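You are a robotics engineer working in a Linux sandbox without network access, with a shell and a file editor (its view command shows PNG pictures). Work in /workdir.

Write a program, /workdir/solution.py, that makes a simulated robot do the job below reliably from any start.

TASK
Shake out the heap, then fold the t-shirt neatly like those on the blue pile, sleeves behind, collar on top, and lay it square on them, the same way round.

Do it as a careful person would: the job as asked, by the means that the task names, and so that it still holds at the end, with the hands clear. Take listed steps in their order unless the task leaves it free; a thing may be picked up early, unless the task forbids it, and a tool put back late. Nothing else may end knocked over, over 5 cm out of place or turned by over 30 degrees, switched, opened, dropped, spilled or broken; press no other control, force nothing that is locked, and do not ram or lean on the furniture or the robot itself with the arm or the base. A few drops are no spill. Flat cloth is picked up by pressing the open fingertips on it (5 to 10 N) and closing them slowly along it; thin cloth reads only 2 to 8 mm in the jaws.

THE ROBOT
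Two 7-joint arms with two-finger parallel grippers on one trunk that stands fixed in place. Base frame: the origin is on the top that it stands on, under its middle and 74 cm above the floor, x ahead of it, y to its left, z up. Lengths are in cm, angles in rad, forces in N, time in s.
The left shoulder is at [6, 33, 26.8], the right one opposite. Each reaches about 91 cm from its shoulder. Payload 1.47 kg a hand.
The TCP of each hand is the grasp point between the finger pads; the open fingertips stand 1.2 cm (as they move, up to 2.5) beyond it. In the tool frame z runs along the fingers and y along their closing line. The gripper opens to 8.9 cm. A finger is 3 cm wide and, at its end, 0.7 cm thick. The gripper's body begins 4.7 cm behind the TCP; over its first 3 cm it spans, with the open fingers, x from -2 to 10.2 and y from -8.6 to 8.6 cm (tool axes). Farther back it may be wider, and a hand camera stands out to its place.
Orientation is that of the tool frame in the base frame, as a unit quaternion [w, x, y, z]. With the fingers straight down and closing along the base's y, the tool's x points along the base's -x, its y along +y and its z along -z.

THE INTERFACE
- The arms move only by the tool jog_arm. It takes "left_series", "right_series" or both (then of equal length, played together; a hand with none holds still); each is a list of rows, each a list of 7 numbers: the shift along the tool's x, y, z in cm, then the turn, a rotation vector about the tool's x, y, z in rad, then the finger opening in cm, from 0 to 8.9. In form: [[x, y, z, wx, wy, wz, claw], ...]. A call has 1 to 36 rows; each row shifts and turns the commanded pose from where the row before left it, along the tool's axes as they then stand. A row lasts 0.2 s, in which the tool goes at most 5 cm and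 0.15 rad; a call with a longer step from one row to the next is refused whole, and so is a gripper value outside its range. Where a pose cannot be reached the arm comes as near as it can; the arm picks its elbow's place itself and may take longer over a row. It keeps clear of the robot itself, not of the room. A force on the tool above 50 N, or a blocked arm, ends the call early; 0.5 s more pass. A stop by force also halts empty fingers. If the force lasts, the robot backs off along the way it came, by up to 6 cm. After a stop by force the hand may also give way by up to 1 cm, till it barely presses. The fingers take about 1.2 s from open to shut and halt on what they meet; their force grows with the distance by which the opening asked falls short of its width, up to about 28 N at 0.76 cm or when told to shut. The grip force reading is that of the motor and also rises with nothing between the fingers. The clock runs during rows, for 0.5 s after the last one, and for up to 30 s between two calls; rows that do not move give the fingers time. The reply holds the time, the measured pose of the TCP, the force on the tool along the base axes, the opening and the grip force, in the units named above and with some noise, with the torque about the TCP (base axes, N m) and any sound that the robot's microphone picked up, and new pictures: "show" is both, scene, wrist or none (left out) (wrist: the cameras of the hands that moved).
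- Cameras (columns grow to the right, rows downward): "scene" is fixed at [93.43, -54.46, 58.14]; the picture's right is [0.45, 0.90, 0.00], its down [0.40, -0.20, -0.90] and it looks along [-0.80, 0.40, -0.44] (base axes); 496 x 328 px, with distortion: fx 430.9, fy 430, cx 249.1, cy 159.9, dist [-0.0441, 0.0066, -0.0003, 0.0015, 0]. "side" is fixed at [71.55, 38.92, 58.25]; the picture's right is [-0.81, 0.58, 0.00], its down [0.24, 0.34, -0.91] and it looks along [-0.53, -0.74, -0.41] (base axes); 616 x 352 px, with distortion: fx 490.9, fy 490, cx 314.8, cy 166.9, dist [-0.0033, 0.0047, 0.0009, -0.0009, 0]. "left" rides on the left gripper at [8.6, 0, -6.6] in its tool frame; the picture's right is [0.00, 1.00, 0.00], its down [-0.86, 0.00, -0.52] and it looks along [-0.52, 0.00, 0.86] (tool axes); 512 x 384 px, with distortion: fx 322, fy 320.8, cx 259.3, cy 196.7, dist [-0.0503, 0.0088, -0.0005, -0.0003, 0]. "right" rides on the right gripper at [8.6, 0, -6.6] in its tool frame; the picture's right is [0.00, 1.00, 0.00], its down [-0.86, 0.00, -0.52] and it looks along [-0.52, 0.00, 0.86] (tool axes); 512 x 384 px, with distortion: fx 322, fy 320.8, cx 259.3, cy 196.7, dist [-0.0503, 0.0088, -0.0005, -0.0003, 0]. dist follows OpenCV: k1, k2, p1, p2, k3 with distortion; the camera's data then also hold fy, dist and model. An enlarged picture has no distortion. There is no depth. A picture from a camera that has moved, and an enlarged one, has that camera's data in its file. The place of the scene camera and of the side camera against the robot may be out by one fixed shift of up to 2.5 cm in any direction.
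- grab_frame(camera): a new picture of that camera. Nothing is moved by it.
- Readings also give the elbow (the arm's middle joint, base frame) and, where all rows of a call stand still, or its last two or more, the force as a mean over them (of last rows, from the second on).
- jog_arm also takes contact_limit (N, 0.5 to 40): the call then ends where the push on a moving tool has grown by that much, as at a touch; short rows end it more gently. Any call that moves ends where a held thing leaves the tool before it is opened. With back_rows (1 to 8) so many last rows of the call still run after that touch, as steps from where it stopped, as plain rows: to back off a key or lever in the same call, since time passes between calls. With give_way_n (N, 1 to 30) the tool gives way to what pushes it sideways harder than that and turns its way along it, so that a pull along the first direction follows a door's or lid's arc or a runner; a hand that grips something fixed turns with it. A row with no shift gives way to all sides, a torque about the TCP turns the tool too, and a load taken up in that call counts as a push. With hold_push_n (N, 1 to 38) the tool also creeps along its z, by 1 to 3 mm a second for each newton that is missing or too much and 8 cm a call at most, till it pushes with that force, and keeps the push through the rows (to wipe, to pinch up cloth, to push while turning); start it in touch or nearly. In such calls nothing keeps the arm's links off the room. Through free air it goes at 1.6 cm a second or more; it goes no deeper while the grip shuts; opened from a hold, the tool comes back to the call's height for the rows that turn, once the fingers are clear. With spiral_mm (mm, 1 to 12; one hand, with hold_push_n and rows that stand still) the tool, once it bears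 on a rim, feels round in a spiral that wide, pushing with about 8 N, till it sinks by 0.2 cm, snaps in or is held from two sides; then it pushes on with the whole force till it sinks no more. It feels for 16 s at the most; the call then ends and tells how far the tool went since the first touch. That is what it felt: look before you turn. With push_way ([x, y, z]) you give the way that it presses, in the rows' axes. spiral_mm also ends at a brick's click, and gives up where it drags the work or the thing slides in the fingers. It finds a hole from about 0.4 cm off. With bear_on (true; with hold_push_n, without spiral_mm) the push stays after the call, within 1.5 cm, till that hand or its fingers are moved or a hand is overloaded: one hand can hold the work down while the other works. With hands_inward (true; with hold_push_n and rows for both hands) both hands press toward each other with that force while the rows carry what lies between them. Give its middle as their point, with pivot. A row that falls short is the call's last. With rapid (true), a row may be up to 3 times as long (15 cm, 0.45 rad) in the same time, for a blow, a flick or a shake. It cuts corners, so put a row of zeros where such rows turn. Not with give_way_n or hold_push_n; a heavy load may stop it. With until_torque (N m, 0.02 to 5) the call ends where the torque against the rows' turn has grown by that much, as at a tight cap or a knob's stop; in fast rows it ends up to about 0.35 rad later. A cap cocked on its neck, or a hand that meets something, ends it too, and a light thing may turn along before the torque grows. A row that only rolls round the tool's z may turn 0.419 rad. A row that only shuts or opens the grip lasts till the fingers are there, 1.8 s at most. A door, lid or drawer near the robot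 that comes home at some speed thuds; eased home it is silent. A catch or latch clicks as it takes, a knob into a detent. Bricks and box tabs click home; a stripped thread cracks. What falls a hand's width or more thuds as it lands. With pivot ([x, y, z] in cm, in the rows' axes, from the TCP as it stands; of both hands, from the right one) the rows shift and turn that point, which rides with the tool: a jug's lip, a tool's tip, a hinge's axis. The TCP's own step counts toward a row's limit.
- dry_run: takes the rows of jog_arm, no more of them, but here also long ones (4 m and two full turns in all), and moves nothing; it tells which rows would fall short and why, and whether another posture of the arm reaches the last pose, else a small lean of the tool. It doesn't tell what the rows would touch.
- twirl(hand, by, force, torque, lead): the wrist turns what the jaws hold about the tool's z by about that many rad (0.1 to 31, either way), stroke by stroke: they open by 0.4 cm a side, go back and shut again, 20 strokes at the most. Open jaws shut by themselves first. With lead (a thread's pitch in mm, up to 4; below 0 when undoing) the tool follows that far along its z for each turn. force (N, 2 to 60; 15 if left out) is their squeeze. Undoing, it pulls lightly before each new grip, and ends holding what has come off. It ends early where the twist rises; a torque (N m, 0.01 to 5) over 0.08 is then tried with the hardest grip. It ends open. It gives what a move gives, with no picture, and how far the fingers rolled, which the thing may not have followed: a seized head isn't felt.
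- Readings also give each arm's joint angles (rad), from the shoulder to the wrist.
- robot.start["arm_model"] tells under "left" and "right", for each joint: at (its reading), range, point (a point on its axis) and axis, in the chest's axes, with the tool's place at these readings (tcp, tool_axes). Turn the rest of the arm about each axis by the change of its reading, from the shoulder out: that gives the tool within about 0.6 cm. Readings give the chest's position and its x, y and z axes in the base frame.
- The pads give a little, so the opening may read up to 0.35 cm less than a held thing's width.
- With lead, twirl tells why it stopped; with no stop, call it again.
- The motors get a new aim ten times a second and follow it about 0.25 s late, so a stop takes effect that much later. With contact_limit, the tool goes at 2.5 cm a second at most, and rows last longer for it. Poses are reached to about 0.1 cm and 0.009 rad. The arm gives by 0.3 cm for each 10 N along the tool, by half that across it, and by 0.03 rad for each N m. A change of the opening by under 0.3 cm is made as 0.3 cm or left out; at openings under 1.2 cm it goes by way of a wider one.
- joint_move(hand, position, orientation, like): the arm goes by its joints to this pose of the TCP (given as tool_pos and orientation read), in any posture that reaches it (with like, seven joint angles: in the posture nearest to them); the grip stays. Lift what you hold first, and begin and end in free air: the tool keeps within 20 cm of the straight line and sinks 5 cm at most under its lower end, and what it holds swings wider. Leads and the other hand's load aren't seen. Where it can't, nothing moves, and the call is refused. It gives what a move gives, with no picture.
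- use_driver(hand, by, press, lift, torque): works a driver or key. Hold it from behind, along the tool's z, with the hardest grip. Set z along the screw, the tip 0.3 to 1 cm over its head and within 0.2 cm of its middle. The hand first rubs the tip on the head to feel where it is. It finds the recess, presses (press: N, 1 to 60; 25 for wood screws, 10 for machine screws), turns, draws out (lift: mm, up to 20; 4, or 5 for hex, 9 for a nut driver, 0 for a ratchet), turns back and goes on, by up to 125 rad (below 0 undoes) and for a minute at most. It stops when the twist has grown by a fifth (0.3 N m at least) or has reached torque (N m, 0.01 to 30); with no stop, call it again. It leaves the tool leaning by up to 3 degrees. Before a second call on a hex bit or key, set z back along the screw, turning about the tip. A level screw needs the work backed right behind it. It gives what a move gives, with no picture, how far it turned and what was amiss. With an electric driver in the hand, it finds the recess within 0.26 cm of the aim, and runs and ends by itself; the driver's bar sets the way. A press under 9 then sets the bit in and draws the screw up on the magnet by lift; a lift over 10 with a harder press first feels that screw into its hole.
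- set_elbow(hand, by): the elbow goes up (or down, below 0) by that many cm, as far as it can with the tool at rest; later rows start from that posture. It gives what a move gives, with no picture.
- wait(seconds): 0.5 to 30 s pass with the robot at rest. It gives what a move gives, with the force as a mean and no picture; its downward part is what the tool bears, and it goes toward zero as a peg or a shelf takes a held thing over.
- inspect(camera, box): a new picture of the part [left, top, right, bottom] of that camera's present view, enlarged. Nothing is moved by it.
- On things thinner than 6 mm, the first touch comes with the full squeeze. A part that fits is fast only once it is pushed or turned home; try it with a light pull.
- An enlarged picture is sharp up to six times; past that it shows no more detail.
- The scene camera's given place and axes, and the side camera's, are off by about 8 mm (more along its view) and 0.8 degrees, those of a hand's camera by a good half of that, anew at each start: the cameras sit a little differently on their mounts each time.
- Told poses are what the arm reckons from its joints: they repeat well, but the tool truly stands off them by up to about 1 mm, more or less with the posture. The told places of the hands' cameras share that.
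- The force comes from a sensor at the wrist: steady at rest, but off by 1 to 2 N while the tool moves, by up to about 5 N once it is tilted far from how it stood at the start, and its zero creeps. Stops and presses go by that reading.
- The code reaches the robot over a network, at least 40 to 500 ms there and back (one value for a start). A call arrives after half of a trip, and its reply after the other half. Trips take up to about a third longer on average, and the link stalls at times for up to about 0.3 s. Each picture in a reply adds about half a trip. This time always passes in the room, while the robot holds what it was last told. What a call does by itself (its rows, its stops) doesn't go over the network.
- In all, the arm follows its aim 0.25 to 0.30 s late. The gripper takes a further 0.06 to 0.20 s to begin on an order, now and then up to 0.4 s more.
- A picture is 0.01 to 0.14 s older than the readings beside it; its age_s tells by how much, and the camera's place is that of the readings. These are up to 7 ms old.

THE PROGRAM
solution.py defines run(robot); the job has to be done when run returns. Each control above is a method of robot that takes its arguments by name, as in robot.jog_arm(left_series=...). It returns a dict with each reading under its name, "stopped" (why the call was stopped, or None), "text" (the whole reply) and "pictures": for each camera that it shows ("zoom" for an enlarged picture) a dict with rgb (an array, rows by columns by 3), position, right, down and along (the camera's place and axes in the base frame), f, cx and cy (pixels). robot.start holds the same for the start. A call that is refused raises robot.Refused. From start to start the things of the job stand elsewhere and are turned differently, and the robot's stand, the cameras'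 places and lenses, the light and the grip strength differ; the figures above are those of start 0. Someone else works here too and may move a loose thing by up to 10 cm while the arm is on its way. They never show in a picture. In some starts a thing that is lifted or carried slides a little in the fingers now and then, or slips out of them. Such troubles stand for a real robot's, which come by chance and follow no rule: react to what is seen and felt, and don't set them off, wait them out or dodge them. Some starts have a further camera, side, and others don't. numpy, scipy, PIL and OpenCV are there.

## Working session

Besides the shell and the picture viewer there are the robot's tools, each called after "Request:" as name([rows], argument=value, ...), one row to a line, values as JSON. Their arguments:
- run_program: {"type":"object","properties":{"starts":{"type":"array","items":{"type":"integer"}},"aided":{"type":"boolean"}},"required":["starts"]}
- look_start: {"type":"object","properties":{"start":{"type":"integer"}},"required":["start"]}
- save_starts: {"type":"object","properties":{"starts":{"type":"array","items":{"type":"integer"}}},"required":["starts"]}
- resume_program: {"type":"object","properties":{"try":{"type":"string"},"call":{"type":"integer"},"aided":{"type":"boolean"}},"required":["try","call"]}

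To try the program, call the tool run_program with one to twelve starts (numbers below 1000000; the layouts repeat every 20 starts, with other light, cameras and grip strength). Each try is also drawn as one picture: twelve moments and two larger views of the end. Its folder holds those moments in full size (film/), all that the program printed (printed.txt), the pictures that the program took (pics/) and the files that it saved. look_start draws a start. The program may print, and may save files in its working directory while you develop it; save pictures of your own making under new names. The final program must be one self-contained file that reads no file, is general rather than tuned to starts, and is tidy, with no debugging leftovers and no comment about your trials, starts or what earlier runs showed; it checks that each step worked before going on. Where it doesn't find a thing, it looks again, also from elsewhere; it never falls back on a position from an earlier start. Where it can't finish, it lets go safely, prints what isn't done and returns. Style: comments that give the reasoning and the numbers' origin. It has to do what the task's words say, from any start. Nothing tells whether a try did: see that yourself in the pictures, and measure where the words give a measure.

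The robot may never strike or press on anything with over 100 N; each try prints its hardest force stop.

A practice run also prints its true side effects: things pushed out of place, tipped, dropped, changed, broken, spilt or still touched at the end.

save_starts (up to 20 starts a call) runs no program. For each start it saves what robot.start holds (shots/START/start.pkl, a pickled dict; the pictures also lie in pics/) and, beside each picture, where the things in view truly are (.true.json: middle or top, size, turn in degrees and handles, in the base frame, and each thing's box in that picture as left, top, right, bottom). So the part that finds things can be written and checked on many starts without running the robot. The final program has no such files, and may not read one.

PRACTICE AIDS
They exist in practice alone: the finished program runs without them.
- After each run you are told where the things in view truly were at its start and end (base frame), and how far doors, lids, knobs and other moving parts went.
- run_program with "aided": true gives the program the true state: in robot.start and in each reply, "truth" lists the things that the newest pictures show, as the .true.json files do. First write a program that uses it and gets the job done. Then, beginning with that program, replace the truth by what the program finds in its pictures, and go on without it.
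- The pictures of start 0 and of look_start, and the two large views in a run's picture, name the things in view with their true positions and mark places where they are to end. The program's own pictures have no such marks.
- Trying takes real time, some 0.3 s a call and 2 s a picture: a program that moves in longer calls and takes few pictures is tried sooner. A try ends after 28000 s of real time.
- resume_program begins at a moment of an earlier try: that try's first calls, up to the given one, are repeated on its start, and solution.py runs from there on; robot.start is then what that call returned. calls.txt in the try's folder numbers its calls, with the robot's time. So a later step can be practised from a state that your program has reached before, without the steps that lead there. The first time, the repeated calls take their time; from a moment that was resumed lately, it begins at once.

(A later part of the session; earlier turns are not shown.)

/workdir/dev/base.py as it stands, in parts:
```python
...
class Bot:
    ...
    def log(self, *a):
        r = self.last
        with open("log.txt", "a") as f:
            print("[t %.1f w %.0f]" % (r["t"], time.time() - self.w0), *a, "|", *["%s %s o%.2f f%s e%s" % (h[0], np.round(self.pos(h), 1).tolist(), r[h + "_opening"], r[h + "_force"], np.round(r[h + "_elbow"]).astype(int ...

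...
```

```bash
cd /workdir; cat > lg <<'EOF'
#!/bin/bash
# lg RUN STARTS... : compact log
r=$1; shift
for s in "$@"; do echo == $s; sed -E 's/ f\[[^]]*\]//g; s/^\[t ([0-9]+)\.[0-9] w [0-9]+\] /\1 /; s/, /,/g' /workdir/runs/${r}_start$s/log.txt | cut -c1-${W:-300}; done
EOF
chmod +x lg; W=360 ./lg 009 8 12 9
```

```text
== 8
15 SHORT left [51.7 -2.1 50. ] 0.01 [0.799,0.661,-0.737,0.389,0.515,2.159,0.482]  | l [50.1,1.9,47.6] o0.00 e[23,20,48] r [27.7,-5.0,48.9] o0.00 e[-10,-40,51] 
15 SHORT right [26.7 -2.1 50. ] 0.12 [0.403,-0.787,0.028,2.251,0.827,1.318,0.367]  | l [50.1,1.9,47.6] o0.00 e[23,20,48] r [27.7,-5.0,48.9] o0.00 e[-10,-40,51] 
15 pre 1.45 0.0 [0.8,0.7,-0.7,0.4,0.5,2.2,0.5] [0.4,-0.8,0.0,2.3,0.8,1.3,0.4] [] | l [50.1,1.9,47.6] o0.00 e[23,20,48] r [27.7,-5.0,48.9] o0.00 e[-10,-40,51] 
19 SHORT left [51.7 20.4 56. ] 1.65 [0.831,0.607,-0.667,0.482,0.38,2.131,0.466]  | l [49.9,3.0,47.6] o0.00 e[22,20,48] r [27.4,5.2,51.7] o0.00 e[-7,-40,53] 
19 SHORT right [26.7 20.4 56. ] 0.27 [0.517,-0.696,0.166,2.29,1.223,0.965,0.244]  | l [49.9,3.0,47.6] o0.00 e[22,20,48] r [27.4,5.2,51.7] o0.00 e[-7,-40,53] 
19 u -7.5 [0.8,0.6,-0.7,0.5,0.4,2.1,0.5] [0.5,-0.7,0.2,2.3,1.2,1.0,0.2] [] | l [49.9,3.0,47.6] o0.00 e[22,20,48] r [27.4,5.2,51.7] o0.00 e[-7,-40,53] 
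22 u 3 [0.9,0.0,-0.8,1.4,0.0,1.8,0.0] [0.7,0.1,0.6,1.8,2.1,0.4,-0.6] [] | l [51.8,30.9,45.1] o0.00 e[12,32,56] r [26.6,30.8,45.2] o0.00 e[10,-26,56] 
24 u 11 [0.9,-0.1,-1.0,1.7,-0.1,1.5,-0.1] [0.8,0.4,0.5,1.5,2.3,0.3,-1.0] [] | l [51.6,38.9,36.9] o0.00 e[9,36,56] r [26.7,38.9,36.9] o0.00 e[15,-19,51] 
26 u 15 [0.9,-0.1,-1.0,1.8,-0.1,1.4,-0.2] [0.9,0.6,0.5,1.4,2.3,0.3,-1.1] [] | l [51.7,42.8,33.0] o0.00 e[10,36,56] r [26.7,43.0,33.0] o0.00 e[16,-15,48] 
28 u 3 [0.9,-0.0,-0.9,2.1,-0.0,1.0,0.1] [0.8,0.4,0.5,1.9,2.3,0.3,-1.0] [] | l [51.7,31.0,20.9] o0.00 e[11,33,56] r [26.7,30.9,21.1] o0.00 e[15,-20,52] 
31 u -14 [1.0,0.3,-0.7,2.1,0.3,0.8,0.2] [0.7,0.3,0.6,2.3,1.6,0.1,-0.4] [] | l [51.8,14.0,9.1] o0.00 e[16,23,53] r [26.7,14.0,9.0] o0.00 e[13,-24,54] 
36 SHORT left [51.7 -2.1 50. ] 0.00 [0.763,0.658,-0.611,0.374,0.435,2.157,0.506]  | l [50.1,2.0,47.5] o0.00 e[24,20,47] r [27.8,-4.9,48.6] o0.00 e[-10,-38,51] 
36 SHORT right [26.7 -2.1 50. ] 0.14 [0.305,-0.778,0.082,2.238,0.866,1.363,0.333]  | l [50.1,2.0,47.5] o0.00 e[24,20,47] r [27.8,-4.9,48.6] o0.00 e[-10,-38,51] 
36 pre 1.1 0.0 [0.8,0.7,-0.6,0.4,0.4,2.2,0.5] [0.3,-0.8,0.1,2.2,0.9,1.4,0.3] [] | l [50.1,2.0,47.5] o0.00 e[24,20,47] r [27.8,-4.9,48.6] o0.00 e[-10,-38,51] 
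40 SHORT left [51.7 20.4 56. ] 1.63 [0.747,0.625,-0.449,0.405,0.241,2.162,0.503]  | l [49.9,3.3,47.6] o0.00 e[23,20,48] r [27.3,5.9,51.8] o0.00 e[-7,-37,53] 
40 SHORT right [26.7 20.4 56. ] 0.04 [0.375,-0.658,0.262,2.187,1.131,1.08,0.339]  | l [49.9,3.3,47.6] o0.00 e[23,20,48] r [27.3,5.9,51.8] o0.00 e[-7,-37,53] 
40 u -7.5 [0.7,0.6,-0.4,0.4,0.2,2.2,0.5] [0.4,-0.7,0.3,2.2,1.1,1.1,0.3] [] | l [49.9,3.3,47.6] o0.00 e[23,20,48] r [27.3,5.9,51.8] o0.00 e[-7,-37,53] 
44 u 3 [0.7,0.0,-0.7,1.4,0.0,1.7,0.0] [0.5,0.1,0.8,1.8,0.8,0.3,0.6] [] | l [51.8,30.8,44.9] o0.00 e[12,32,56] r [26.8,30.9,45.2] o0.00 e[11,-26,56] 
45 u 11 [0.6,-0.1,-0.7,1.7,-0.0,1.5,-0.1] [0.7,0.5,0.7,1.6,0.6,0.1,0.7] [] | l [51.6,39.0,37.0] o0.00 e[10,35,56] r [26.8,38.9,37.0] o0.00 e[16,-19,51] 
46 u 15 [0.6,-0.1,-0.8,1.8,-0.0,1.4,-0.2] [0.9,0.6,0.6,1.5,0.5,0.0,0.7] [] | l [51.7,42.9,33.1] o0.00 e[10,35,56] r [26.7,42.9,33.0] o0.00 e[17,-15,48] 
49 u 3 [0.6,-0.0,-0.6,2.1,-0.0,1.0,0.1] [0.5,0.5,0.8,2.0,0.6,-0.1,0.5] [] | l [51.7,31.1,20.9] o0.00 e[11,33,56] r [26.6,30.9,21.0] o0.00 e[18,-21,51] 
51 u -14 [0.9,0.3,-0.5,2.1,0.2,0.8,0.2] [0.5,0.3,0.7,2.4,0.6,0.1,0.6] [] | l [51.6,13.8,9.0] o0.00 e[16,24,53] r [26.7,13.9,9.0] o0.00 e[14,-25,54] 
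56 SHORT left [51.7 -2.1 50. ] 0.11 [0.775,0.682,-0.468,0.344,0.15,2.239,0.476]  | l [49.3,4.2,46.3] o0.00 e[24,19,47] r [28.9,-7.8,47.4] o0.00 e[-10,-36,52] 
56 SHORT right [26.7 -2.1 50. ] 0.26 [0.197,-0.745,0.099,2.178,0.777,1.489,0.3]  | l [49.3,4.2,46.3] o0.00 e[24,19,47] r [28.9,-7.8,47.4] o0.00 e[-10,-36,52] 
56 pre 1.75 0.3 [0.8,0.7,-0.5,0.3,0.2,2.2,0.5] [0.2,-0.7,0.1,2.2,0.8,1.5,0.3] [] | l [49.3,4.2,46.3] o0.00 e[24,19,47] r [28.9,-7.8,47.4] o0.00 e[-10,-36,52] 
60 SHORT left [51.7 20.4 56. ] 1.49 [0.808,0.623,-0.428,0.452,0.026,2.217,0.452]  | l [49.2,5.6,46.6] o0.00 e[22,19,48] r [28.0,3.0,50.7] o0.00 e[-9,-36,52] 
60 SHORT right [26.7 20.4 56. ] 0.66 [0.293,-0.717,0.232,2.257,1.183,1.168,0.251]  | l [49.2,5.6,46.6] o0.00 e[22,19,48] r [28.0,3.0,50.7] o0.00 e[-9,-36,52] 
60 u -7.5 [0.8,0.6,-0.4,0.5,0.0,2.2,0.5] [0.3,-0.7,0.2,2.3,1.2,1.2,0.3] [] | l [49.2,5.6,46.6] o0.00 e[22,19,48] r [28.0,3.0,50.7] o0.00 e[-9,-36,52] 
68 u 3 [-0.1,0.0,0.3,1.4,-0.3,1.8,0.2] [0.4,0.1,0.8,1.9,2.5,0.7,-1.1] [] | l [51.7,30.9,44.9] o0.00 e[12,32,56] r [26.7,30.9,45.0] o0.00 e[11,-27,55] 
70 u 11 [-0.2,-0.1,0.2,1.7,-0.3,1.5,0.0] [0.6,0.5,0.7,1.7,2.6,0.7,-1.4] [] | l [51.7,38.9,37.1] o0.00 e[9,32,56] r [26.7,38.9,37.1] o0.00 e[19,-20,50] 
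71 u 15 [-0.2,-0.1,0.2,1.9,-0.3,1.3,-0.0] [0.7,0.7,0.7,1.5,2.6,0.7,-1.5] [] | l [51.7,42.9,33.0] o0.00 e[9,33,56] r [26.7,42.9,33.0] o0.00 e[20,-16,46] 
73 u 3 [-0.1,0.0,0.3,2.1,-0.3,1.1,0.3] [0.5,0.5,0.7,2.0,2.5,0.6,-1.4] [] | l [51.7,30.9,21.0] o0.00 e[12,32,56] r [26.9,30.8,21.1] o0.00 e[19,-21,51] 
76 u -14 [0.1,0.4,0.4,2.0,-0.5,1.0,0.8] [0.4,0.3,0.8,2.3,2.1,0.2,-1.0] [] | l [51.6,14.0,9.1] o0.00 e[22,29,52] r [26.6,14.1,8.8] o0.00 e[16,-25,54] 
84 near [0.1,-0.5,0.3,2.3,0.2,1.3,-1.1] [-0.3,-0.5,-0.0,2.0,-0.0,1.6,-0.4] [] | l [35.0,14.9,29.9] o0.00 e[-4,33,55] r [35.0,-45.0,39.8] o0.00 e[-3,-30,55] 
85 near [0.2,-0.6,0.4,2.6,0.3,1.1,-1.1] [-0.3,-0.5,-0.0,2.0,-0.0,1.6,-0.4] [] | l [29.9,15.0,20.0] o0.00 e[-7,34,53] r [35.0,-45.0,39.8] o0.00 e[-3,-30,55] 
86 near [0.3,-0.8,0.4,2.7,0.3,1.2,-1.1] [-0.3,-0.5,-0.0,2.0,-0.0,1.6,-0.4] [] | l [26.0,16.9,20.0] o0.00 e[-12,36,50] r [35.0,-45.0,39.8] o0.00 e[-3,-30,55] 
87 near [0.3,-1.0,0.3,2.8,0.3,1.3,-1.1] [-0.3,-0.5,-0.0,2.0,-0.0,1.6,-0.4] [] | l [23.0,19.0,20.0] o0.00 e[-15,38,47] r [35.0,-45.1,39.8] o0.00 e[-3,-30,55] 
89 near [0.2,-0.8,0.2,2.2,0.2,1.8,-1.1] [-0.3,-0.5,-0.0,2.0,-0.0,1.6,-0.4] [] | l [23.1,18.9,40.0] o0.00 e[-12,36,50] r [35.0,-45.0,39.8] o0.00 e[-3,-30,55] 
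91 near [0.1,-0.5,0.4,1.2,-0.0,2.0,-1.0] [-0.3,-0.5,-0.0,2.0,-0.0,1.6,-0.4] [] | l [26.1,14.9,66.1] o0.00 e[-4,32,55] r [35.0,-45.0,39.8] o0.00 e[-3,-30,55] 
== 12
14 SHORT left [60.4 -3.8 50. ] 0.02 [0.717,0.696,-0.721,0.396,0.52,2.119,0.386]  | l [53.7,4.3,45.7] o0.00 e[25,21,47] r [35.3,-11.0,46.2] o0.00 e[-5,-36,54] 
14 SHORT right [35.4 -2.5 50. ] 0.38 [0.305,-0.569,-0.017,2.059,0.579,1.442,0.311]  | l [53.7,4.3,45.7] o0.00 e[25,21,47] r [35.3,-11.0,46.2] o0.00 e[-5,-36,54] 
14 pre 1.45 0.0 [0.7,0.7,-0.7,0.4,0.5,2.1,0.4] [0.3,-0.6,-0.0,2.1,0.6,1.4,0.3] [] | l [53.7,4.3,45.7] o0.00 e[25,21,47] r [35.3,-11.0,46.2] o0.00 e[-5,-36,54] 
19 SHORT left [61.6 18.6 56. ] 1.64 [0.73,0.625,-0.534,0.504,0.284,2.07,0.391]  | l [53.6,5.3,45.6] o0.00 e[23,21,48] r [35.8,0.3,49.8] o0.00 e[-3,-37,55] 
19 SHORT right [36.6 19.9 56. ] 0.48 [0.414,-0.513,0.065,2.105,0.941,1.136,0.286]  | l [53.6,5.3,45.6] o0.00 e[23,21,48] r [35.8,0.3,49.8] o0.00 e[-3,-37,55] 
19 u -7.5 [0.7,0.6,-0.5,0.5,0.3,2.1,0.4] [0.4,-0.5,0.1,2.1,0.9,1.1,0.3] [] | l [53.6,5.3,45.6] o0.00 e[23,21,48] r [35.8,0.3,49.8] o0.00 e[-3,-37,55] 
24 SHORT left [62.1 29.1 45. ] 0.52 [0.771,0.613,-0.667,0.85,-0.445,1.874,0.028]  | l [61.3,26.8,45.0] o0.00 e[23,21,48] r [37.1,26.3,45.8] o0.00 e[10,-27,56] 
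24 SHORT right [37.2 30.4 45. ] 0.05 [0.702,0.079,0.323,1.81,1.78,0.492,-0.36]  | l [61.3,26.8,45.0] o0.00 e[23,21,48] r [37.1,26.3,45.8] o0.00 e[10,-27,56] 
24 u 3 [0.8,0.6,-0.7,0.8,-0.4,1.9,0.0] [0.7,0.1,0.3,1.8,1.8,0.5,-0.4] [] | l [61.3,26.8,45.0] o0.00 e[23,21,48] r [37.1,26.3,45.8] o0.00 e[10,-27,56] 
37 u 11 [0.1,0.3,-0.1,1.2,-0.0,1.6,-0.1] [0.9,0.5,0.4,1.4,2.0,0.4,-0.7] [] | l [62.5,37.1,37.0] o0.00 e[21,33,53] r [37.6,38.5,37.0] o0.00 e[17,-17,49] 
38 u 15 [-0.0,0.4,-0.1,1.3,0.0,1.5,-0.2] [0.9,0.7,0.3,1.2,2.0,0.3,-0.7] [] | l [62.8,41.2,33.0] o0.00 e[21,34,52] r [37.8,42.4,33.0] o0.00 e[19,-14,46] 
40 u 3 [0.1,0.3,-0.1,1.7,0.0,1.1,-0.0] [0.8,0.5,0.3,1.8,2.0,0.4,-0.8] [] | l [62.1,29.0,21.1] o0.00 e[20,31,53] r [37.1,30.3,21.1] o0.00 e[18,-19,50] 
42 u -14 [0.4,0.6,0.0,1.7,-0.0,0.9,0.3] [0.8,0.3,0.2,2.2,1.3,0.3,-0.2] [] | l [61.2,12.2,8.9] o0.00 e[25,26,49] r [36.3,13.4,9.0] o0.00 e[15,-23,53] 
46 SHORT left [60.4 -3.8 50. ] 0.02 [0.511,0.642,0.108,0.431,-0.073,2.066,0.532] ,1.0]] | l [53.8,4.2,45.7] o0.00 e[25,22,47] r [35.4,-10.9,46.3] o0.00 e[-3,-40,54] 
46 SHORT right [35.4 -2.5 50. ] 0.39 [0.548,-0.572,-0.166,2.056,0.468,1.388,0.403] ,1.0]] | l [53.8,4.2,45.7] o0.00 e[25,22,47] r [35.4,-10.9,46.3] o0.00 e[-3,-40,54] 
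46 pre 1.1 0.0 [0.5,0.6,0.1,0.4,-0.1,2.1,0.5] [0.5,-0.6,-0.2,2.1,0.5,1.4,0.4] [] | l [53.8,4.2,45.7] o0.00 e[25,22,47] r [35.4,-10.9,46.3] o0.00 e[-3,-40,54] 
50 SHORT left [61.6 18.6 56. ] 1.63 [0.553,0.665,0.017,0.384,-0.077,2.117,0.497]  | l [53.5,5.2,45.6] o0.00 e[25,21,47] r [35.8,0.8,50.0] o0.00 e[-1,-39,55] 
50 SHORT right [36.6 19.9 56. ] 0.15 [0.658,-0.501,-0.091,2.089,0.812,1.059,0.375]  | l [53.5,5.2,45.6] o0.00 e[25,21,47] r [35.8,0.8,50.0] o0.00 e[-1,-39,55] 
50 u -7.5 [0.6,0.7,0.0,0.4,-0.1,2.1,0.5] [0.7,-0.5,-0.1,2.1,0.8,1.1,0.4] [] | l [53.5,5.2,45.6] o0.00 e[25,21,47] r [35.8,0.8,50.0] o0.00 e[-1,-39,55] 
56 SHORT left [62.1 29.1 45. ] 0.94 [0.586,0.723,-0.248,0.354,-0.236,2.183,0.225]  | l [56.7,14.7,45.1] o0.00 e[26,21,45] r [36.6,14.2,47.7] o0.00 e[4,-34,56] 
56 SHORT right [37.2 30.4 45. ] 0.02 [0.782,-0.243,0.054,2.009,1.049,0.703,0.291]  | l [56.7,14.7,45.1] o0.00 e[26,21,45] r [36.6,14.2,47.7] o0.00 e[4,-34,56] 
56 u 3 [0.6,0.7,-0.2,0.4,-0.2,2.2,0.2] [0.8,-0.2,0.1,2.0,1.0,0.7,0.3] [] | l [56.7,14.7,45.1] o0.00 e[26,21,45] r [36.6,14.2,47.7] o0.00 e[4,-34,56] 
63 u 11 [0.1,0.4,-0.3,1.2,0.0,1.6,-0.1] [1.0,0.5,0.2,1.4,1.0,0.3,0.4] [] | l [62.6,37.1,37.0] o0.00 e[21,32,52] r [37.6,38.4,37.1] o0.00 e[16,-17,50] 
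65 u 15 [0.1,0.4,-0.3,1.3,0.1,1.5,-0.2] [1.0,0.7,0.2,1.2,1.0,0.3,0.4] [] | l [62.8,40.9,33.0] o0.00 e[21,34,52] r [37.8,42.4,32.9] o0.00 e[17,-13,46] 
67 u 3 [0.2,0.3,-0.2,1.7,0.1,1.1,-0.0] [0.9,0.5,0.3,1.8,1.1,0.2,0.1] [] | l [62.1,29.1,21.1] o0.00 e[20,31,53] r [37.1,30.4,21.1] o0.00 e[16,-18,51] 
69 u -14 [0.4,0.6,-0.1,1.7,0.1,0.9,0.3] [0.9,0.3,0.1,2.2,0.8,0.3,0.3] [] | l [61.3,12.3,8.9] o0.00 e[24,25,49] r [36.3,13.6,9.0] o0.00 e[14,-22,53] 
80 STOP | l [49.1,9.8,42.6] o0.00 e[20,15,46] r [35.0,-19.0,42.6] o0.00 e[-3,-42,54] stopped in row 1 (left hand): the arm was blocked (arm near the other arm); the commanded pose is now the measured one
80 TROUBLE stopped in row 1 (left hand): the arm was blocked (arm near the other arm); the  [0.9,0.7,-0.0,0.9,-1.1,2.4,0.4] [0.7,-0.6,-0.3,2.0,0.1,1.6,0.5] [] | l [49.1,9.8,42.6] o0.00 e[20,15,46] r [35.0,-19.0,42.6] o0.00 e[-3,-42,54] stopped in row 1 (left hand): the arm was blocked (arm near the other arm); the commanded pose is now the measured one
86 near [0.7,-0.5,-0.1,2.3,-0.1,1.3,-0.9] [0.5,-0.7,-0.6,2.0,-0.3,1.7,0.0] [] | l [35.1,15.0,29.9] o0.00 e[0,39,55] r [35.0,-45.0,40.0] o0.00 e[-5,-43,52] 
88 near [0.7,-0.6,-0.0,2.6,-0.0,1.1,-0.8] [0.5,-0.7,-0.6,2.0,-0.3,1.7,0.0] [] | l [29.9,15.0,20.1] o0.00 e[-3,41,54] r [35.0,-45.0,40.0] o0.00 e[-5,-43,52] 
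89 near [0.7,-0.8,-0.0,2.7,-0.0,1.2,-0.8] [0.5,-0.7,-0.6,2.0,-0.3,1.7,0.0] [] | l [26.0,17.0,20.1] o0.00 e[-6,44,52] r [35.0,-45.0,40.0] o0.00 e[-5,-43,52] 
90 near [0.7,-0.9,-0.0,2.8,-0.0,1.2,-0.8] [0.5,-0.7,-0.6,2.0,-0.3,1.7,0.0] [] | l [23.0,19.0,20.0] o0.00 e[-10,46,48] r [35.0,-45.0,40.0] o0.00 e[-5,-43,52] 
92 near [0.7,-0.8,-0.0,2.2,-0.0,1.8,-0.8] [0.5,-0.7,-0.6,2.0,-0.3,1.7,0.0] [] | l [23.0,19.1,40.0] o0.00 e[-7,45,51] r [35.0,-45.0,40.0] o0.00 e[-5,-43,52] 
94 near [0.6,-0.4,0.2,1.2,-0.3,2.0,-0.8] [0.5,-0.7,-0.6,2.0,-0.3,1.7,0.0] [] | l [26.0,15.0,66.0] o0.00 e[-1,36,56] r [35.0,-45.0,40.0] o0.00 e[-5,-43,52] 
== 9
31 SHORT left [ 29.6 -18.8  50. ] 1.70 [1.686,1.215,-1.073,0.372,-0.836,2.124,-0.234]  | l [30.2,-17.0,49.5] o0.00 e[7,4,35] r [47.4,-35.5,49.7] o0.00 e[-4,-36,54] 
31 pre 0.0 0.9 [1.7,1.2,-1.1,0.4,-0.8,2.1,-0.2] [0.1,-0.5,-0.4,2.0,0.6,1.2,0.4] [] | l [30.2,-17.0,49.5] o0.00 e[7,4,35] r [47.4,-35.5,49.7] o0.00 e[-4,-36,54] 
36 SHORT left [44.9 -2.3 56. ] 0.30 [1.428,1.353,-1.112,-0.052,-0.887,2.194,-0.428]  | l [32.0,-15.6,50.4] o0.00 e[15,5,31] r [54.3,-28.5,52.4] o0.00 e[2,-48,52] 
36 SHORT right [ 63.2 -19.4  56. ] 0.01 [1.063,-0.641,-0.836,1.902,0.058,0.942,0.88]  | l [32.0,-15.6,50.4] o0.00 e[15,5,31] r [54.3,-28.5,52.4] o0.00 e[2,-48,52] 
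36 u -7.5 [1.4,1.4,-1.1,-0.1,-0.9,2.2,-0.4] [1.1,-0.6,-0.8,1.9,0.1,0.9,0.9] [] | l [32.0,-15.6,50.4] o0.00 e[15,5,31] r [54.3,-28.5,52.4] o0.00 e[2,-48,52] 
41 SHORT left [52.1  5.4 45. ] 1.27 [1.412,1.346,-1.098,-0.054,-0.874,2.199,-0.414]  | l [32.9,-15.0,50.3] o0.00 e[15,5,31] r [61.0,-21.4,49.3] o0.00 e[9,-45,54] 
41 SHORT right [ 70.4 -11.7  45. ] 0.00 [1.417,-0.49,-1.093,1.84,0.063,0.756,0.918]  | l [32.9,-15.0,50.3] o0.00 e[15,5,31] r [61.0,-21.4,49.3] o0.00 e[9,-45,54] 
41 u 3 [1.4,1.3,-1.1,-0.1,-0.9,2.2,-0.4] [1.4,-0.5,-1.1,1.8,0.1,0.8,0.9] [] | l [32.9,-15.0,50.3] o0.00 e[15,5,31] r [61.0,-21.4,49.3] o0.00 e[9,-45,54] 
46 SHORT left [57.6 11.2 37. ] 1.72 [1.395,1.349,-1.031,-0.065,-0.918,2.204,-0.407]  | l [33.8,-14.5,50.0] o0.00 e[16,5,31] r [67.2,-15.0,44.2] o0.00 e[19,-48,49] 
46 SHORT right [75.8 -5.8 37. ] 0.00 [2.023,-0.749,-1.429,1.728,-0.543,0.667,1.316]  | l [33.8,-14.5,50.0] o0.00 e[16,5,31] r [67.2,-15.0,44.2] o0.00 e[19,-48,49] 
46 u 11 [1.4,1.3,-1.0,-0.1,-0.9,2.2,-0.4] [2.0,-0.7,-1.4,1.7,-0.5,0.7,1.3] [] | l [33.8,-14.5,50.0] o0.00 e[16,5,31] r [67.2,-15.0,44.2] o0.00 e[19,-48,49] 
50 SHORT left [60.3 14.1 33. ] 1.69 [1.386,1.342,-1.016,-0.059,-0.904,2.21,-0.389]  | l [34.6,-14.1,49.6] o0.00 e[16,5,31] r [72.9,-8.6,38.4] o0.00 e[27,-45,44] 
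50 SHORT right [78.6 -2.9 33. ] 0.01 [2.398,-0.937,-1.625,1.539,-0.862,0.642,1.482]  | l [34.6,-14.1,49.6] o0.00 e[16,5,31] r [72.9,-8.6,38.4] o0.00 e[27,-45,44] 
50 u 15 [1.4,1.3,-1.0,-0.1,-0.9,2.2,-0.4] [2.4,-0.9,-1.6,1.5,-0.9,0.6,1.5] [] | l [34.6,-14.1,49.6] o0.00 e[16,5,31] r [72.9,-8.6,38.4] o0.00 e[27,-45,44] 
54 SHORT left [52.1  5.4 21. ] 1.66 [1.367,1.349,-0.993,-0.072,-0.881,2.224,-0.363]  | l [35.5,-13.7,48.3] o0.00 e[16,5,30] r [71.5,-10.3,28.5] o0.00 e[27,-48,42] 
54 SHORT right [ 70.4 -11.7  21. ] 0.01 [2.304,-0.99,-1.737,1.768,-0.993,0.422,1.548]  | l [35.5,-13.7,48.3] o0.00 e[16,5,30] r [71.5,-10.3,28.5] o0.00 e[27,-48,42] 
54 u 3 [1.4,1.3,-1.0,-0.1,-0.9,2.2,-0.4] [2.3,-1.0,-1.7,1.8,-1.0,0.4,1.5] [] | l [35.5,-13.7,48.3] o0.00 e[16,5,30] r [71.5,-10.3,28.5] o0.00 e[27,-48,42] 
57 SHORT left [40.5 -7.1  9. ] 1.55 [1.372,1.365,-0.869,-0.068,-0.881,2.265,-0.281]  | l [36.0,-13.5,44.6] o0.00 e[16,5,30] r [66.6,-15.6,21.1] o0.00 e[23,-52,42] 
57 SHORT right [ 58.8 -24.1   9. ] 0.01 [2.096,-0.983,-1.808,2.044,-1.098,0.234,1.564]  | l [36.0,-13.5,44.6] o0.00 e[16,5,30] r [66.6,-15.6,21.1] o0.00 e[23,-52,42] 
57 u -14 [1.4,1.4,-0.9,-0.1,-0.9,2.3,-0.3] [2.1,-1.0,-1.8,2.0,-1.1,0.2,1.6] [] | l [36.0,-13.5,44.6] o0.00 e[16,5,30] r [66.6,-15.6,21.1] o0.00 e[23,-52,42] 
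60 SHORT left [45. 15. 40.] 1.64 [1.37,1.354,-0.859,-0.061,-0.871,2.271,-0.255]  | l [36.2,-13.2,44.6] o0.00 e[16,5,30] r [57.9,-18.2,26.3] o0.00 e[17,-56,42] 
60 SHORT right [ 35. -25.  40.] 0.85 [1.808,-1.082,-1.367,2.185,-1.045,0.784,1.403]  | l [36.2,-13.2,44.6] o0.00 e[16,5,30] r [57.9,-18.2,26.3] o0.00 e[17,-56,42] 
65 SHORT left [ 29.6 -18.8  50. ] 0.23 [1.45,1.436,-1.073,0.009,-1.086,2.168,-0.426]  | l [30.7,-17.8,49.0] o0.00 e[14,4,28] r [53.0,-26.8,38.0] o0.00 e[-2,-44,53] 
65 SHORT right [ 47.9 -35.8  50. ] 0.16 [0.731,-0.607,-0.698,2.417,0.712,0.55,0.173]  | l [30.7,-17.8,49.0] o0.00 e[14,4,28] r [53.0,-26.8,38.0] o0.00 e[-2,-44,53] 
65 pre 0.5 1.2 [1.4,1.4,-1.1,0.0,-1.1,2.2,-0.4] [0.7,-0.6,-0.7,2.4,0.7,0.6,0.2] [] | l [30.7,-17.8,49.0] o0.00 e[14,4,28] r [53.0,-26.8,38.0] o0.00 e[-2,-44,53] 
69 SHORT left [44.9 -2.3 56. ] 0.49 [1.398,1.443,-1.079,-0.056,-1.093,2.166,-0.456]  | l [31.8,-17.0,49.6] o0.00 e[16,5,28] r [57.7,-23.4,46.3] o0.00 e[2,-43,54] 
69 SHORT right [ 63.2 -19.4  56. ] 0.02 [0.874,-0.49,-0.721,2.189,0.857,0.532,0.216]  | l [31.8,-17.0,49.6] o0.00 e[16,5,28] r [57.7,-23.4,46.3] o0.00 e[2,-43,54] 
69 u -7.5 [1.4,1.4,-1.1,-0.1,-1.1,2.2,-0.5] [0.9,-0.5,-0.7,2.2,0.9,0.5,0.2] [] | l [31.8,-17.0,49.6] o0.00 e[16,5,28] r [57.7,-23.4,46.3] o0.00 e[2,-43,54] 
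73 SHORT left [52.1  5.4 45. ] 1.44 [1.386,1.443,-1.014,-0.061,-1.133,2.169,-0.445]  | l [32.7,-16.5,49.5] o0.00 e[16,5,28] r [65.2,-16.7,45.5] o0.00 e[12,-46,53] 
73 SHORT right [ 70.4 -11.7  45. ] 0.01 [1.681,-0.524,-1.278,2.014,0.517,0.258,0.463]  | l [32.7,-16.5,49.5] o0.00 e[16,5,28] r [65.2,-16.7,45.5] o0.00 e[12,-46,53] 
73 u 3 [1.4,1.4,-1.0,-0.1,-1.1,2.2,-0.4] [1.7,-0.5,-1.3,2.0,0.5,0.3,0.5] [] | l [32.7,-16.5,49.5] o0.00 e[16,5,28] r [65.2,-16.7,45.5] o0.00 e[12,-46,53] 
78 SHORT left [57.6 11.2 37. ] 1.41 [1.374,1.436,-1.0,-0.059,-1.119,2.178,-0.429]  | l [33.6,-15.9,49.1] o0.00 e[16,5,28] r [71.3,-10.1,40.6] o0.00 e[24,-48,45] 
78 SHORT right [75.8 -5.8 37. ] 0.00 [2.222,-0.901,-1.644,1.803,-0.766,0.169,1.403]  | l [33.6,-15.9,49.1] o0.00 e[16,5,28] r [71.3,-10.1,40.6] o0.00 e[24,-48,45] 
78 u 11 [1.4,1.4,-1.0,-0.1,-1.1,2.2,-0.4] [2.2,-0.9,-1.6,1.8,-0.8,0.2,1.4] [] | l [33.6,-15.9,49.1] o0.00 e[16,5,28] r [71.3,-10.1,40.6] o0.00 e[24,-48,45] 
82 SHORT left [60.3 14.1 33. ] 1.38 [1.367,1.429,-0.981,-0.061,-1.101,2.185,-0.412]  | l [34.4,-15.4,48.8] o0.00 e[16,5,28] r [77.1,-4.4,34.5] o0.00 e[31,-44,38] 
82 SHORT right [78.6 -2.9 33. ] 0.00 [2.548,-1.122,-1.785,1.504,-1.115,0.209,1.588]  | l [34.4,-15.4,48.8] o0.00 e[16,5,28] r [77.1,-4.4,34.5] o0.00 e[31,-44,38] 
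82 u 15 [1.4,1.4,-1.0,-0.1,-1.1,2.2,-0.4] [2.5,-1.1,-1.8,1.5,-1.1,0.2,1.6] [] | l [34.4,-15.4,48.8] o0.00 e[16,5,28] r [77.1,-4.4,34.5] o0.00 e[31,-44,38] 
86 SHORT left [52.1  5.4 21. ] 1.41 [1.353,1.433,-0.944,-0.068,-1.063,2.211,-0.374]  | l [35.6,-14.6,47.0] o0.00 e[16,5,28] r [73.1,-8.9,26.4] o0.00 e[29,-47,40] 
86 SHORT right [ 70.4 -11.7  21. ] 0.01 [2.414,-1.04,-1.986,1.758,-1.248,-0.084,1.738]  | l [35.6,-14.6,47.0] o0.00 e[16,5,28] r [73.1,-8.9,26.4] o0.00 e[29,-47,40] 
86 u 3 [1.4,1.4,-0.9,-0.1,-1.1,2.2,-0.4] [2.4,-1.0,-2.0,1.8,-1.2,-0.1,1.7] [] | l [35.6,-14.6,47.0] o0.00 e[16,5,28] r [73.1,-8.9,26.4] o0.00 e[29,-47,40] 
90 SHORT left [40.5 -7.1  9. ] 1.42 [1.36,1.461,-0.791,-0.075,-1.009,2.281,-0.243]  | l [36.5,-13.9,41.0] o0.00 e[16,5,26] r [67.6,-14.6,19.8] o0.00 e[24,-56,27] 
90 SHORT right [ 58.8 -24.1   9. ] 0.01 [2.059,-1.56,-1.698,1.974,-1.892,0.26,1.873]  | l [36.5,-13.9,41.0] o0.00 e[16,5,26] r [67.6,-14.6,19.8] o0.00 e[24,-56,27] 
90 u -14 [1.4,1.5,-0.8,-0.1,-1.0,2.3,-0.2] [2.1,-1.6,-1.7,2.0,-1.9,0.3,1.9] [] | l [36.5,-13.9,41.0] o0.00 e[16,5,26] r [67.6,-14.6,19.8] o0.00 e[24,-56,27] 
97 SHORT left [35. 15. 30.] 1.80 [1.361,1.456,-0.785,-0.07,-1.004,2.283,-0.232]  | l [36.5,-13.9,40.9] o0.00 e[16,5,26] r [35.1,-45.2,39.9] o0.00 e[2,-58,43] 
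97 near [1.4,1.5,-0.8,-0.1,-1.0,2.3,-0.2] [1.3,-1.1,-0.7,1.9,-0.7,2.1,0.5] [] | l [36.5,-13.9,40.9] o0.00 e[16,5,26] r [35.1,-45.2,39.9] o0.00 e[2,-58,43] 
100 SHORT left [30. 15. 20.] 1.80 [1.368,1.459,-0.731,-0.061,-1.056,2.281,-0.218]  | l [36.5,-14.0,40.8] o0.00 e[15,5,26] r [35.1,-45.2,39.9] o0.00 e[2,-58,43] 
100 near [1.4,1.5,-0.7,-0.1,-1.1,2.3,-0.2] [1.3,-1.1,-0.7,1.9,-0.7,2.1,0.5] [] | l [36.5,-14.0,40.8] o0.00 e[15,5,26] r [35.1,-45.2,39.9] o0.00 e[2,-58,43] 
102 SHORT left [26. 17. 20.] 1.80 [1.367,1.463,-0.733,-0.068,-1.056,2.285,-0.222]  | l [36.4,-14.0,40.7] o0.00 e[15,5,26] r [35.1,-45.2,39.9] o0.00 e[2,-58,43] 
102 near [1.4,1.5,-0.7,-0.1,-1.1,2.3,-0.2] [1.3,-1.1,-0.7,1.9,-0.7,2.1,0.5] [] | l [36.4,-14.0,40.7] o0.00 e[15,5,26] r [35.1,-45.2,39.9] o0.00 e[2,-58,43] 
105 SHORT left [23. 19. 20.] 1.80 [1.375,1.456,-0.726,-0.052,-1.049,2.285,-0.206]  | l [36.4,-14.0,40.5] o0.00 e[15,5,26] r [35.1,-45.2,39.9] o0.00 e[2,-58,43] 
105 near [1.4,1.5,-0.7,-0.1,-1.0,2.3,-0.2] [1.3,-1.1,-0.7,1.9,-0.7,2.1,0.5] [] | l [36.4,-14.0,40.5] o0.00 e[15,5,26] r [35.1,-45.2,39.9] o0.00 e[2,-58,43] 
107 SHORT left [23. 19. 40.] 1.80 [1.374,1.457,-0.728,-0.059,-1.051,2.286,-0.209]  | l [36.3,-14.0,40.6] o0.00 e[15,5,26] r [35.1,-45.2,39.9] o0.00 e[2,-58,43] 
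107 near [1.4,1.5,-0.7,-0.1,-1.1,2.3,-0.2] [1.3,-1.1,-0.7,1.9,-0.7,2.1,0.5] [] | l [36.3,-14.0,40.6] o0.00 e[15,5,26] r [35.1,-45.2,39.9] o0.00 e[2,-58,43] 
110 SHORT left [26. 15. 66.] 1.41 [1.379,1.443,-0.726,-0.047,-1.047,2.286,-0.206]  | l [36.2,-14.0,41.0] o0.00 e[15,5,27] r [35.1,-45.2,39.9] o0.00 e[2,-58,43] 
110 near [1.4,1.4,-0.7,-0.0,-1.0,2.3,-0.2] [1.3,-1.1,-0.7,1.9,-0.7,2.1,0.5] [] | l [36.2,-14.0,41.0] o0.00 e[15,5,27] r [35.1,-45.2,39.9] o0.00 e[2,-58,43] 
```

```bash
cd /workdir/dev; ls -la; wc -l *.py; cat base.py
```

```text
total 124
drwxr-xr-x 3 agent agent 4096 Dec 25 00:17 .
drwxr-xr-x 8 agent agent 4096 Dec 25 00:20 ..
-rw-r--r-- 1 agent agent 4625 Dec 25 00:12 acts.py
-rw-r--r-- 1 agent agent 1506 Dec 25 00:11 armk.py
-rw-r--r-- 1 agent agent 7867 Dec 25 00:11 base.py
-rw-r--r-- 1 agent agent  641 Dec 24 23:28 dbg.py
-rw-r--r-- 1 agent agent 1150 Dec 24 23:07 e1.py
-rw-r--r-- 1 agent agent 2215 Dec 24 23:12 e2.py
-rw-r--r-- 1 agent agent  582 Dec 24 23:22 e3.py
-rw-r--r-- 1 agent agent 5172 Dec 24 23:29 e4.py
-rw-r--r-- 1 agent agent  416 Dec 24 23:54 e5.py
-rw-r--r-- 1 agent agent 8399 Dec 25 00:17 e6.py
-rw-r--r-- 1 agent agent 1805 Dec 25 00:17 e7.py
-rw-r--r-- 1 agent agent  522 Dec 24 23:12 ids.py
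-rw-r--r-- 1 agent agent 1349 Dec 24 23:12 kin.py
-rw-r--r-- 1 agent agent 5018 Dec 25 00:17 mock.py
drwxr-xr-x 2 agent agent 4096 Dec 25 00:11 old
-rw-r--r-- 1 agent agent 4539 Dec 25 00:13 see.py
-rw-r--r-- 1 agent agent  922 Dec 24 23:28 t1.py
-rw-r--r-- 1 agent agent  365 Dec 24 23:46 t2.py
-rw-r--r-- 1 agent agent  417 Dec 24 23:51 t3.py
-rw-r--r-- 1 agent agent 1742 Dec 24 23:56 t4.py
-rw-r--r-- 1 agent agent  940 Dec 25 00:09 t5.py
-rw-r--r-- 1 agent agent 1103 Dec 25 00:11 t6.py
  104 acts.py
   35 armk.py
  190 base.py
   11 dbg.py
   17 e1.py
   39 e2.py
    9 e3.py
   92 e4.py
    9 e5.py
  152 e6.py
   31 e7.py
    5 ids.py
   24 kin.py
   75 mock.py
  115 see.py
   16 t1.py
    6 t2.py
    4 t3.py
   27 t4.py
   15 t5.py
   14 t6.py
  990 total
import time
import numpy as np
import cv2
from scipy import ndimage, optimize
from scipy.spatial.transform import Rotation

HANDS = ("left", "right")
SIDE = {"left": 1, "right": -1}
OTHER = {"left": "right", "right": "left"}
SHOULDER = {"left": np.array([6.0, 33.0, 26.8]), "right": np.array([6.0, -33.0, 26.8])}
UP = np.array([0.0, 0.0, 1.0])
OPEN = 8.9
CAM_AT = np.array([8.6, 0.0, -6.6])
CAM_TILT = np.arctan2(0.52, 0.86)


class Trouble(Exception):
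    pass


class Lost(Trouble):
    pass


def unit(v):
    v = np.asarray(v, float)
    return v / (np.linalg.norm(v) + 1e-12)


def heading(a):
    return np.stack([np.cos(a), np.sin(a)], -1)


def angle(v):
    return float(np.arctan2(v[1], v[0]))


def wrap(a, period=2 * np.pi):
    return (a + period / 2) % period - period / 2


def lift3(xy, z):
    xy = np.asarray(xy, float)[..., :2]
    return np.concatenate([xy, np.broadcast_to(np.asarray(z, float)[..., None], xy.shape[:-1] + (1,))], -1)


def outward(h, p):
    return unit(np.asarray(p, float)[:2] - SHOULDER[h][:2])


def leaning(lean):
    return Rotation.from_rotvec([lean[1], -lean[0], 0.0]).as_matrix()


def hand_frame(yaw, lean):
    """Fingers down with the camera on the side yaw, then raised toward the level vector lean by its length."""
    c, s = np.cos(yaw), np.sin(yaw)
    return leaning(lean) @ np.array([[c, s, 0], [s, -c, 0], [0, 0, -1.0]])


def yaw_and_lean(R):
    lean = unit(R[:2, 2]) * np.arccos(np.clip(-R[2, 2], -1, 1))
    return angle(leaning(lean).T @ R[:, 0]), lean


def reaching(h, p, lean, way=None):
    """The lean, with as much more toward way as brings the wrist within the arm's length."""
    out = outward(h, p)
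    way = out if way is None else way
    more = np.arange(0, 1.7, 0.01)
    leans = lean + more[:, None] * way
    T = Rotation.from_rotvec(np.c_[leans[:, 1], -leans[:, 0], 0 * more])
    far = np.linalg.norm(p + T.apply(24.7 * UP - 7.6 * lift3(out, 0.0)) - SHOULDER[h], axis=1)
    return leans[np.argmax(far <= max(60.0, far.min()))]


def easy_yaw(h, p, yaw, period=np.pi):
    """Of the turns that close the same way, the one nearest the middle of the wrist's range."""
    out = angle(outward(h, p))
    return out + wrap(yaw - out, period)


def tip_reach(opening):
    return 1.2 + np.sqrt(5.5 ** 2 - (3.55 - (OPEN - opening) / 2) ** 2) - 4.2


def to(p=None, yaw=None, lean=None, claw=None, way=None):
    return dict(p=None if p is None else np.asarray(p, float), yaw=yaw, lean=None if lean is None else np.asarray(lean, float), claw=claw, way=way)


def eye_at(eye, yaw, down=True):
    lean = CAM_TILT * heading(yaw)
    return to(np.asarray(eye, float) - hand_frame(yaw, lean) @ CAM_AT, yaw, lean, OPEN)


class Bot:
    def __init__(self, robot):
        self.robot = robot
        self.last = robot.start
        self.claw = {h: OPEN if self.last[h + "_opening"] > 8.5 else 0.0 if self.last[h + "_opening"] < 2.0 else self.last[h + "_opening"] for h in HANDS}
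        self.yaw = {h: easy_yaw(h, self.pos(h), yaw_and_lean(self.rot(h))[0], 2 * np.pi) for h in HANDS}
        self.w0 = time.time()

    def pos(self, h):
        return np.array(self.last[h + "_tool_pos"], float)

    def rot(self, h):
        w, x, y, z = self.last[h + "_orientation"]
        return Rotation.from_quat([x, y, z, w]).as_matrix()

    def log(self, *a):
        r = self.last
        with open("log.txt", "a") as f:
            print("[t %.1f w %.0f]" % (r["t"], time.time() - self.w0), *a, "|", *["%s %s o%.2f f%s e%s" % (h[0], np.round(self.pos(h), 1).tolist(), r[h + "_opening"], r[h + "_force"], np.round(r[h + "_elbow"]).astype(int).tolist()) for h in HANDS], (r.get("stopped") or "")[:150], file=f)

    def tracks(self, legs, speed):
        """Poses row by row through the legs. A leg maps hands to aims; "v" is its cm a row, "n" its least rows."""
        hands = [h for h in HANDS if any(h in leg for leg in legs)]
        now = {}
        for h in hands:
            yaw, lean = yaw_and_lean(self.rot(h))
            now[h] = to(self.pos(h), self.yaw[h] + wrap(yaw - self.yaw[h]), lean, self.claw[h])
        tracks = {h: [(self.pos(h), self.rot(h), self.claw[h], now[h]["yaw"])] for h in hands}
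        for leg in legs:
            goal = {}
            for h in hands:
                aim = leg.get(h, to())
                goal[h] = {k: now[h][k] if v is None else v for k, v in aim.items()}
                if aim["p"] is not None:
                    goal[h]["lean"] = reaching(h, aim["p"], np.zeros(2) if aim["lean"] is None else aim["lean"], aim["way"])
                    goal[h]["way"] = aim["way"]
            v = leg.get("v", speed)
            n = max([leg.get("n", 1)] + [int(np.ceil(np.linalg.norm(goal[h]["p"] - now[h]["p"]) / v - 1e-6)) for h in hands])
            while True:
                part, turn = {}, 0.0
                for h in hands:
                    a, b = now[h], goal[h]
                    part[h], last = [], tracks[h][-1][1]
                    for k in np.arange(1, n + 1) / n:
                        p, yaw, lean = (a[key] + k * (b[key] - a[key]) for key in ("p", "yaw", "lean"))
                        if k < 1 and np.any(a["p"] != b["p"]):
                            lean = reaching(h, p, lean, b["way"])
                        R = hand_frame(yaw, lean)
                        turn = max(turn, Rotation.from_matrix(last.T @ R).magnitude())
                        part[h].append((p, R, b["claw"], yaw))
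                        last = R
                if turn < (0.4 if v > 5 else 0.135) or n > 80:
                    break
                n += 1 + n // 10
            for h in hands:
                tracks[h] += part[h]
            now = goal
        return {h: t[1:] for h, t in tracks.items()}

    def go(self, *legs, speed=4.5, **kw):
        tracks = self.tracks(legs, speed)
        for i in range(0, len(next(iter(tracks.values()))), 36):
            series = {}
            for h, track in tracks.items():
                p, R, rows = self.pos(h), self.rot(h), []
                for p1, R1, self.claw[h], self.yaw[h] in track[i:i + 36]:
                    shift, turn = R.T @ (p1 - p), Rotation.from_matrix(R.T @ R1).as_rotvec()
                    most = 3 if kw.get("rapid") else 1
                    shift, turn = shift / max(1, np.linalg.norm(shift) / (4.98 * most)), turn / max(1, np.linalg.norm(turn) / (0.149 * most))
                    rows.append([*shift, *turn, self.claw[h]])
                    p, R = p + R @ shift, R @ Rotation.from_rotvec(turn).as_matrix()
                series[h + "_series"] = np.round(rows, 4).tolist()
            self.last = self.robot.jog_arm(**series, **kw)
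            why = self.last["stopped"] or ""
            if why:
                self.log("STOP")
            if "left the tool" in why:
                raise Lost("the cloth slipped out of the fingers")
            if "as much as was asked" in why:
                return True
            if why:
                raise Trouble(why)
        for h, track in tracks.items():
            if "hold_push_n" not in kw and (np.linalg.norm(track[-1][0] - self.pos(h)) > 0.8 or Rotation.from_matrix(track[-1][1].T @ self.rot(h)).magnitude() > 0.06):
                self.log("SHORT", h, np.round(track[-1][0], 1), "%.2f" % Rotation.from_matrix(track[-1][1].T @ self.rot(h)).magnitude(), self.last[h + "_joint angles"], self.last["text"].split("chest axes")[1][60:].replace("\n", "; ")[:400])
        return False

    def swing(self, h, aim, like):
        x, y, z, w = Rotation.from_matrix(hand_frame(aim["yaw"], aim["lean"])).as_quat()
        self.last = self.robot.joint_move(hand=h, position=aim["p"].tolist(), orientation=[float(w), float(x), float(y), float(z)], like=like)
        self.yaw[h] = aim["yaw"]

    def snap(self, cam):
        self.shot = self.robot.grab_frame(camera=cam)
        return self.shot["pictures"][cam]
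```

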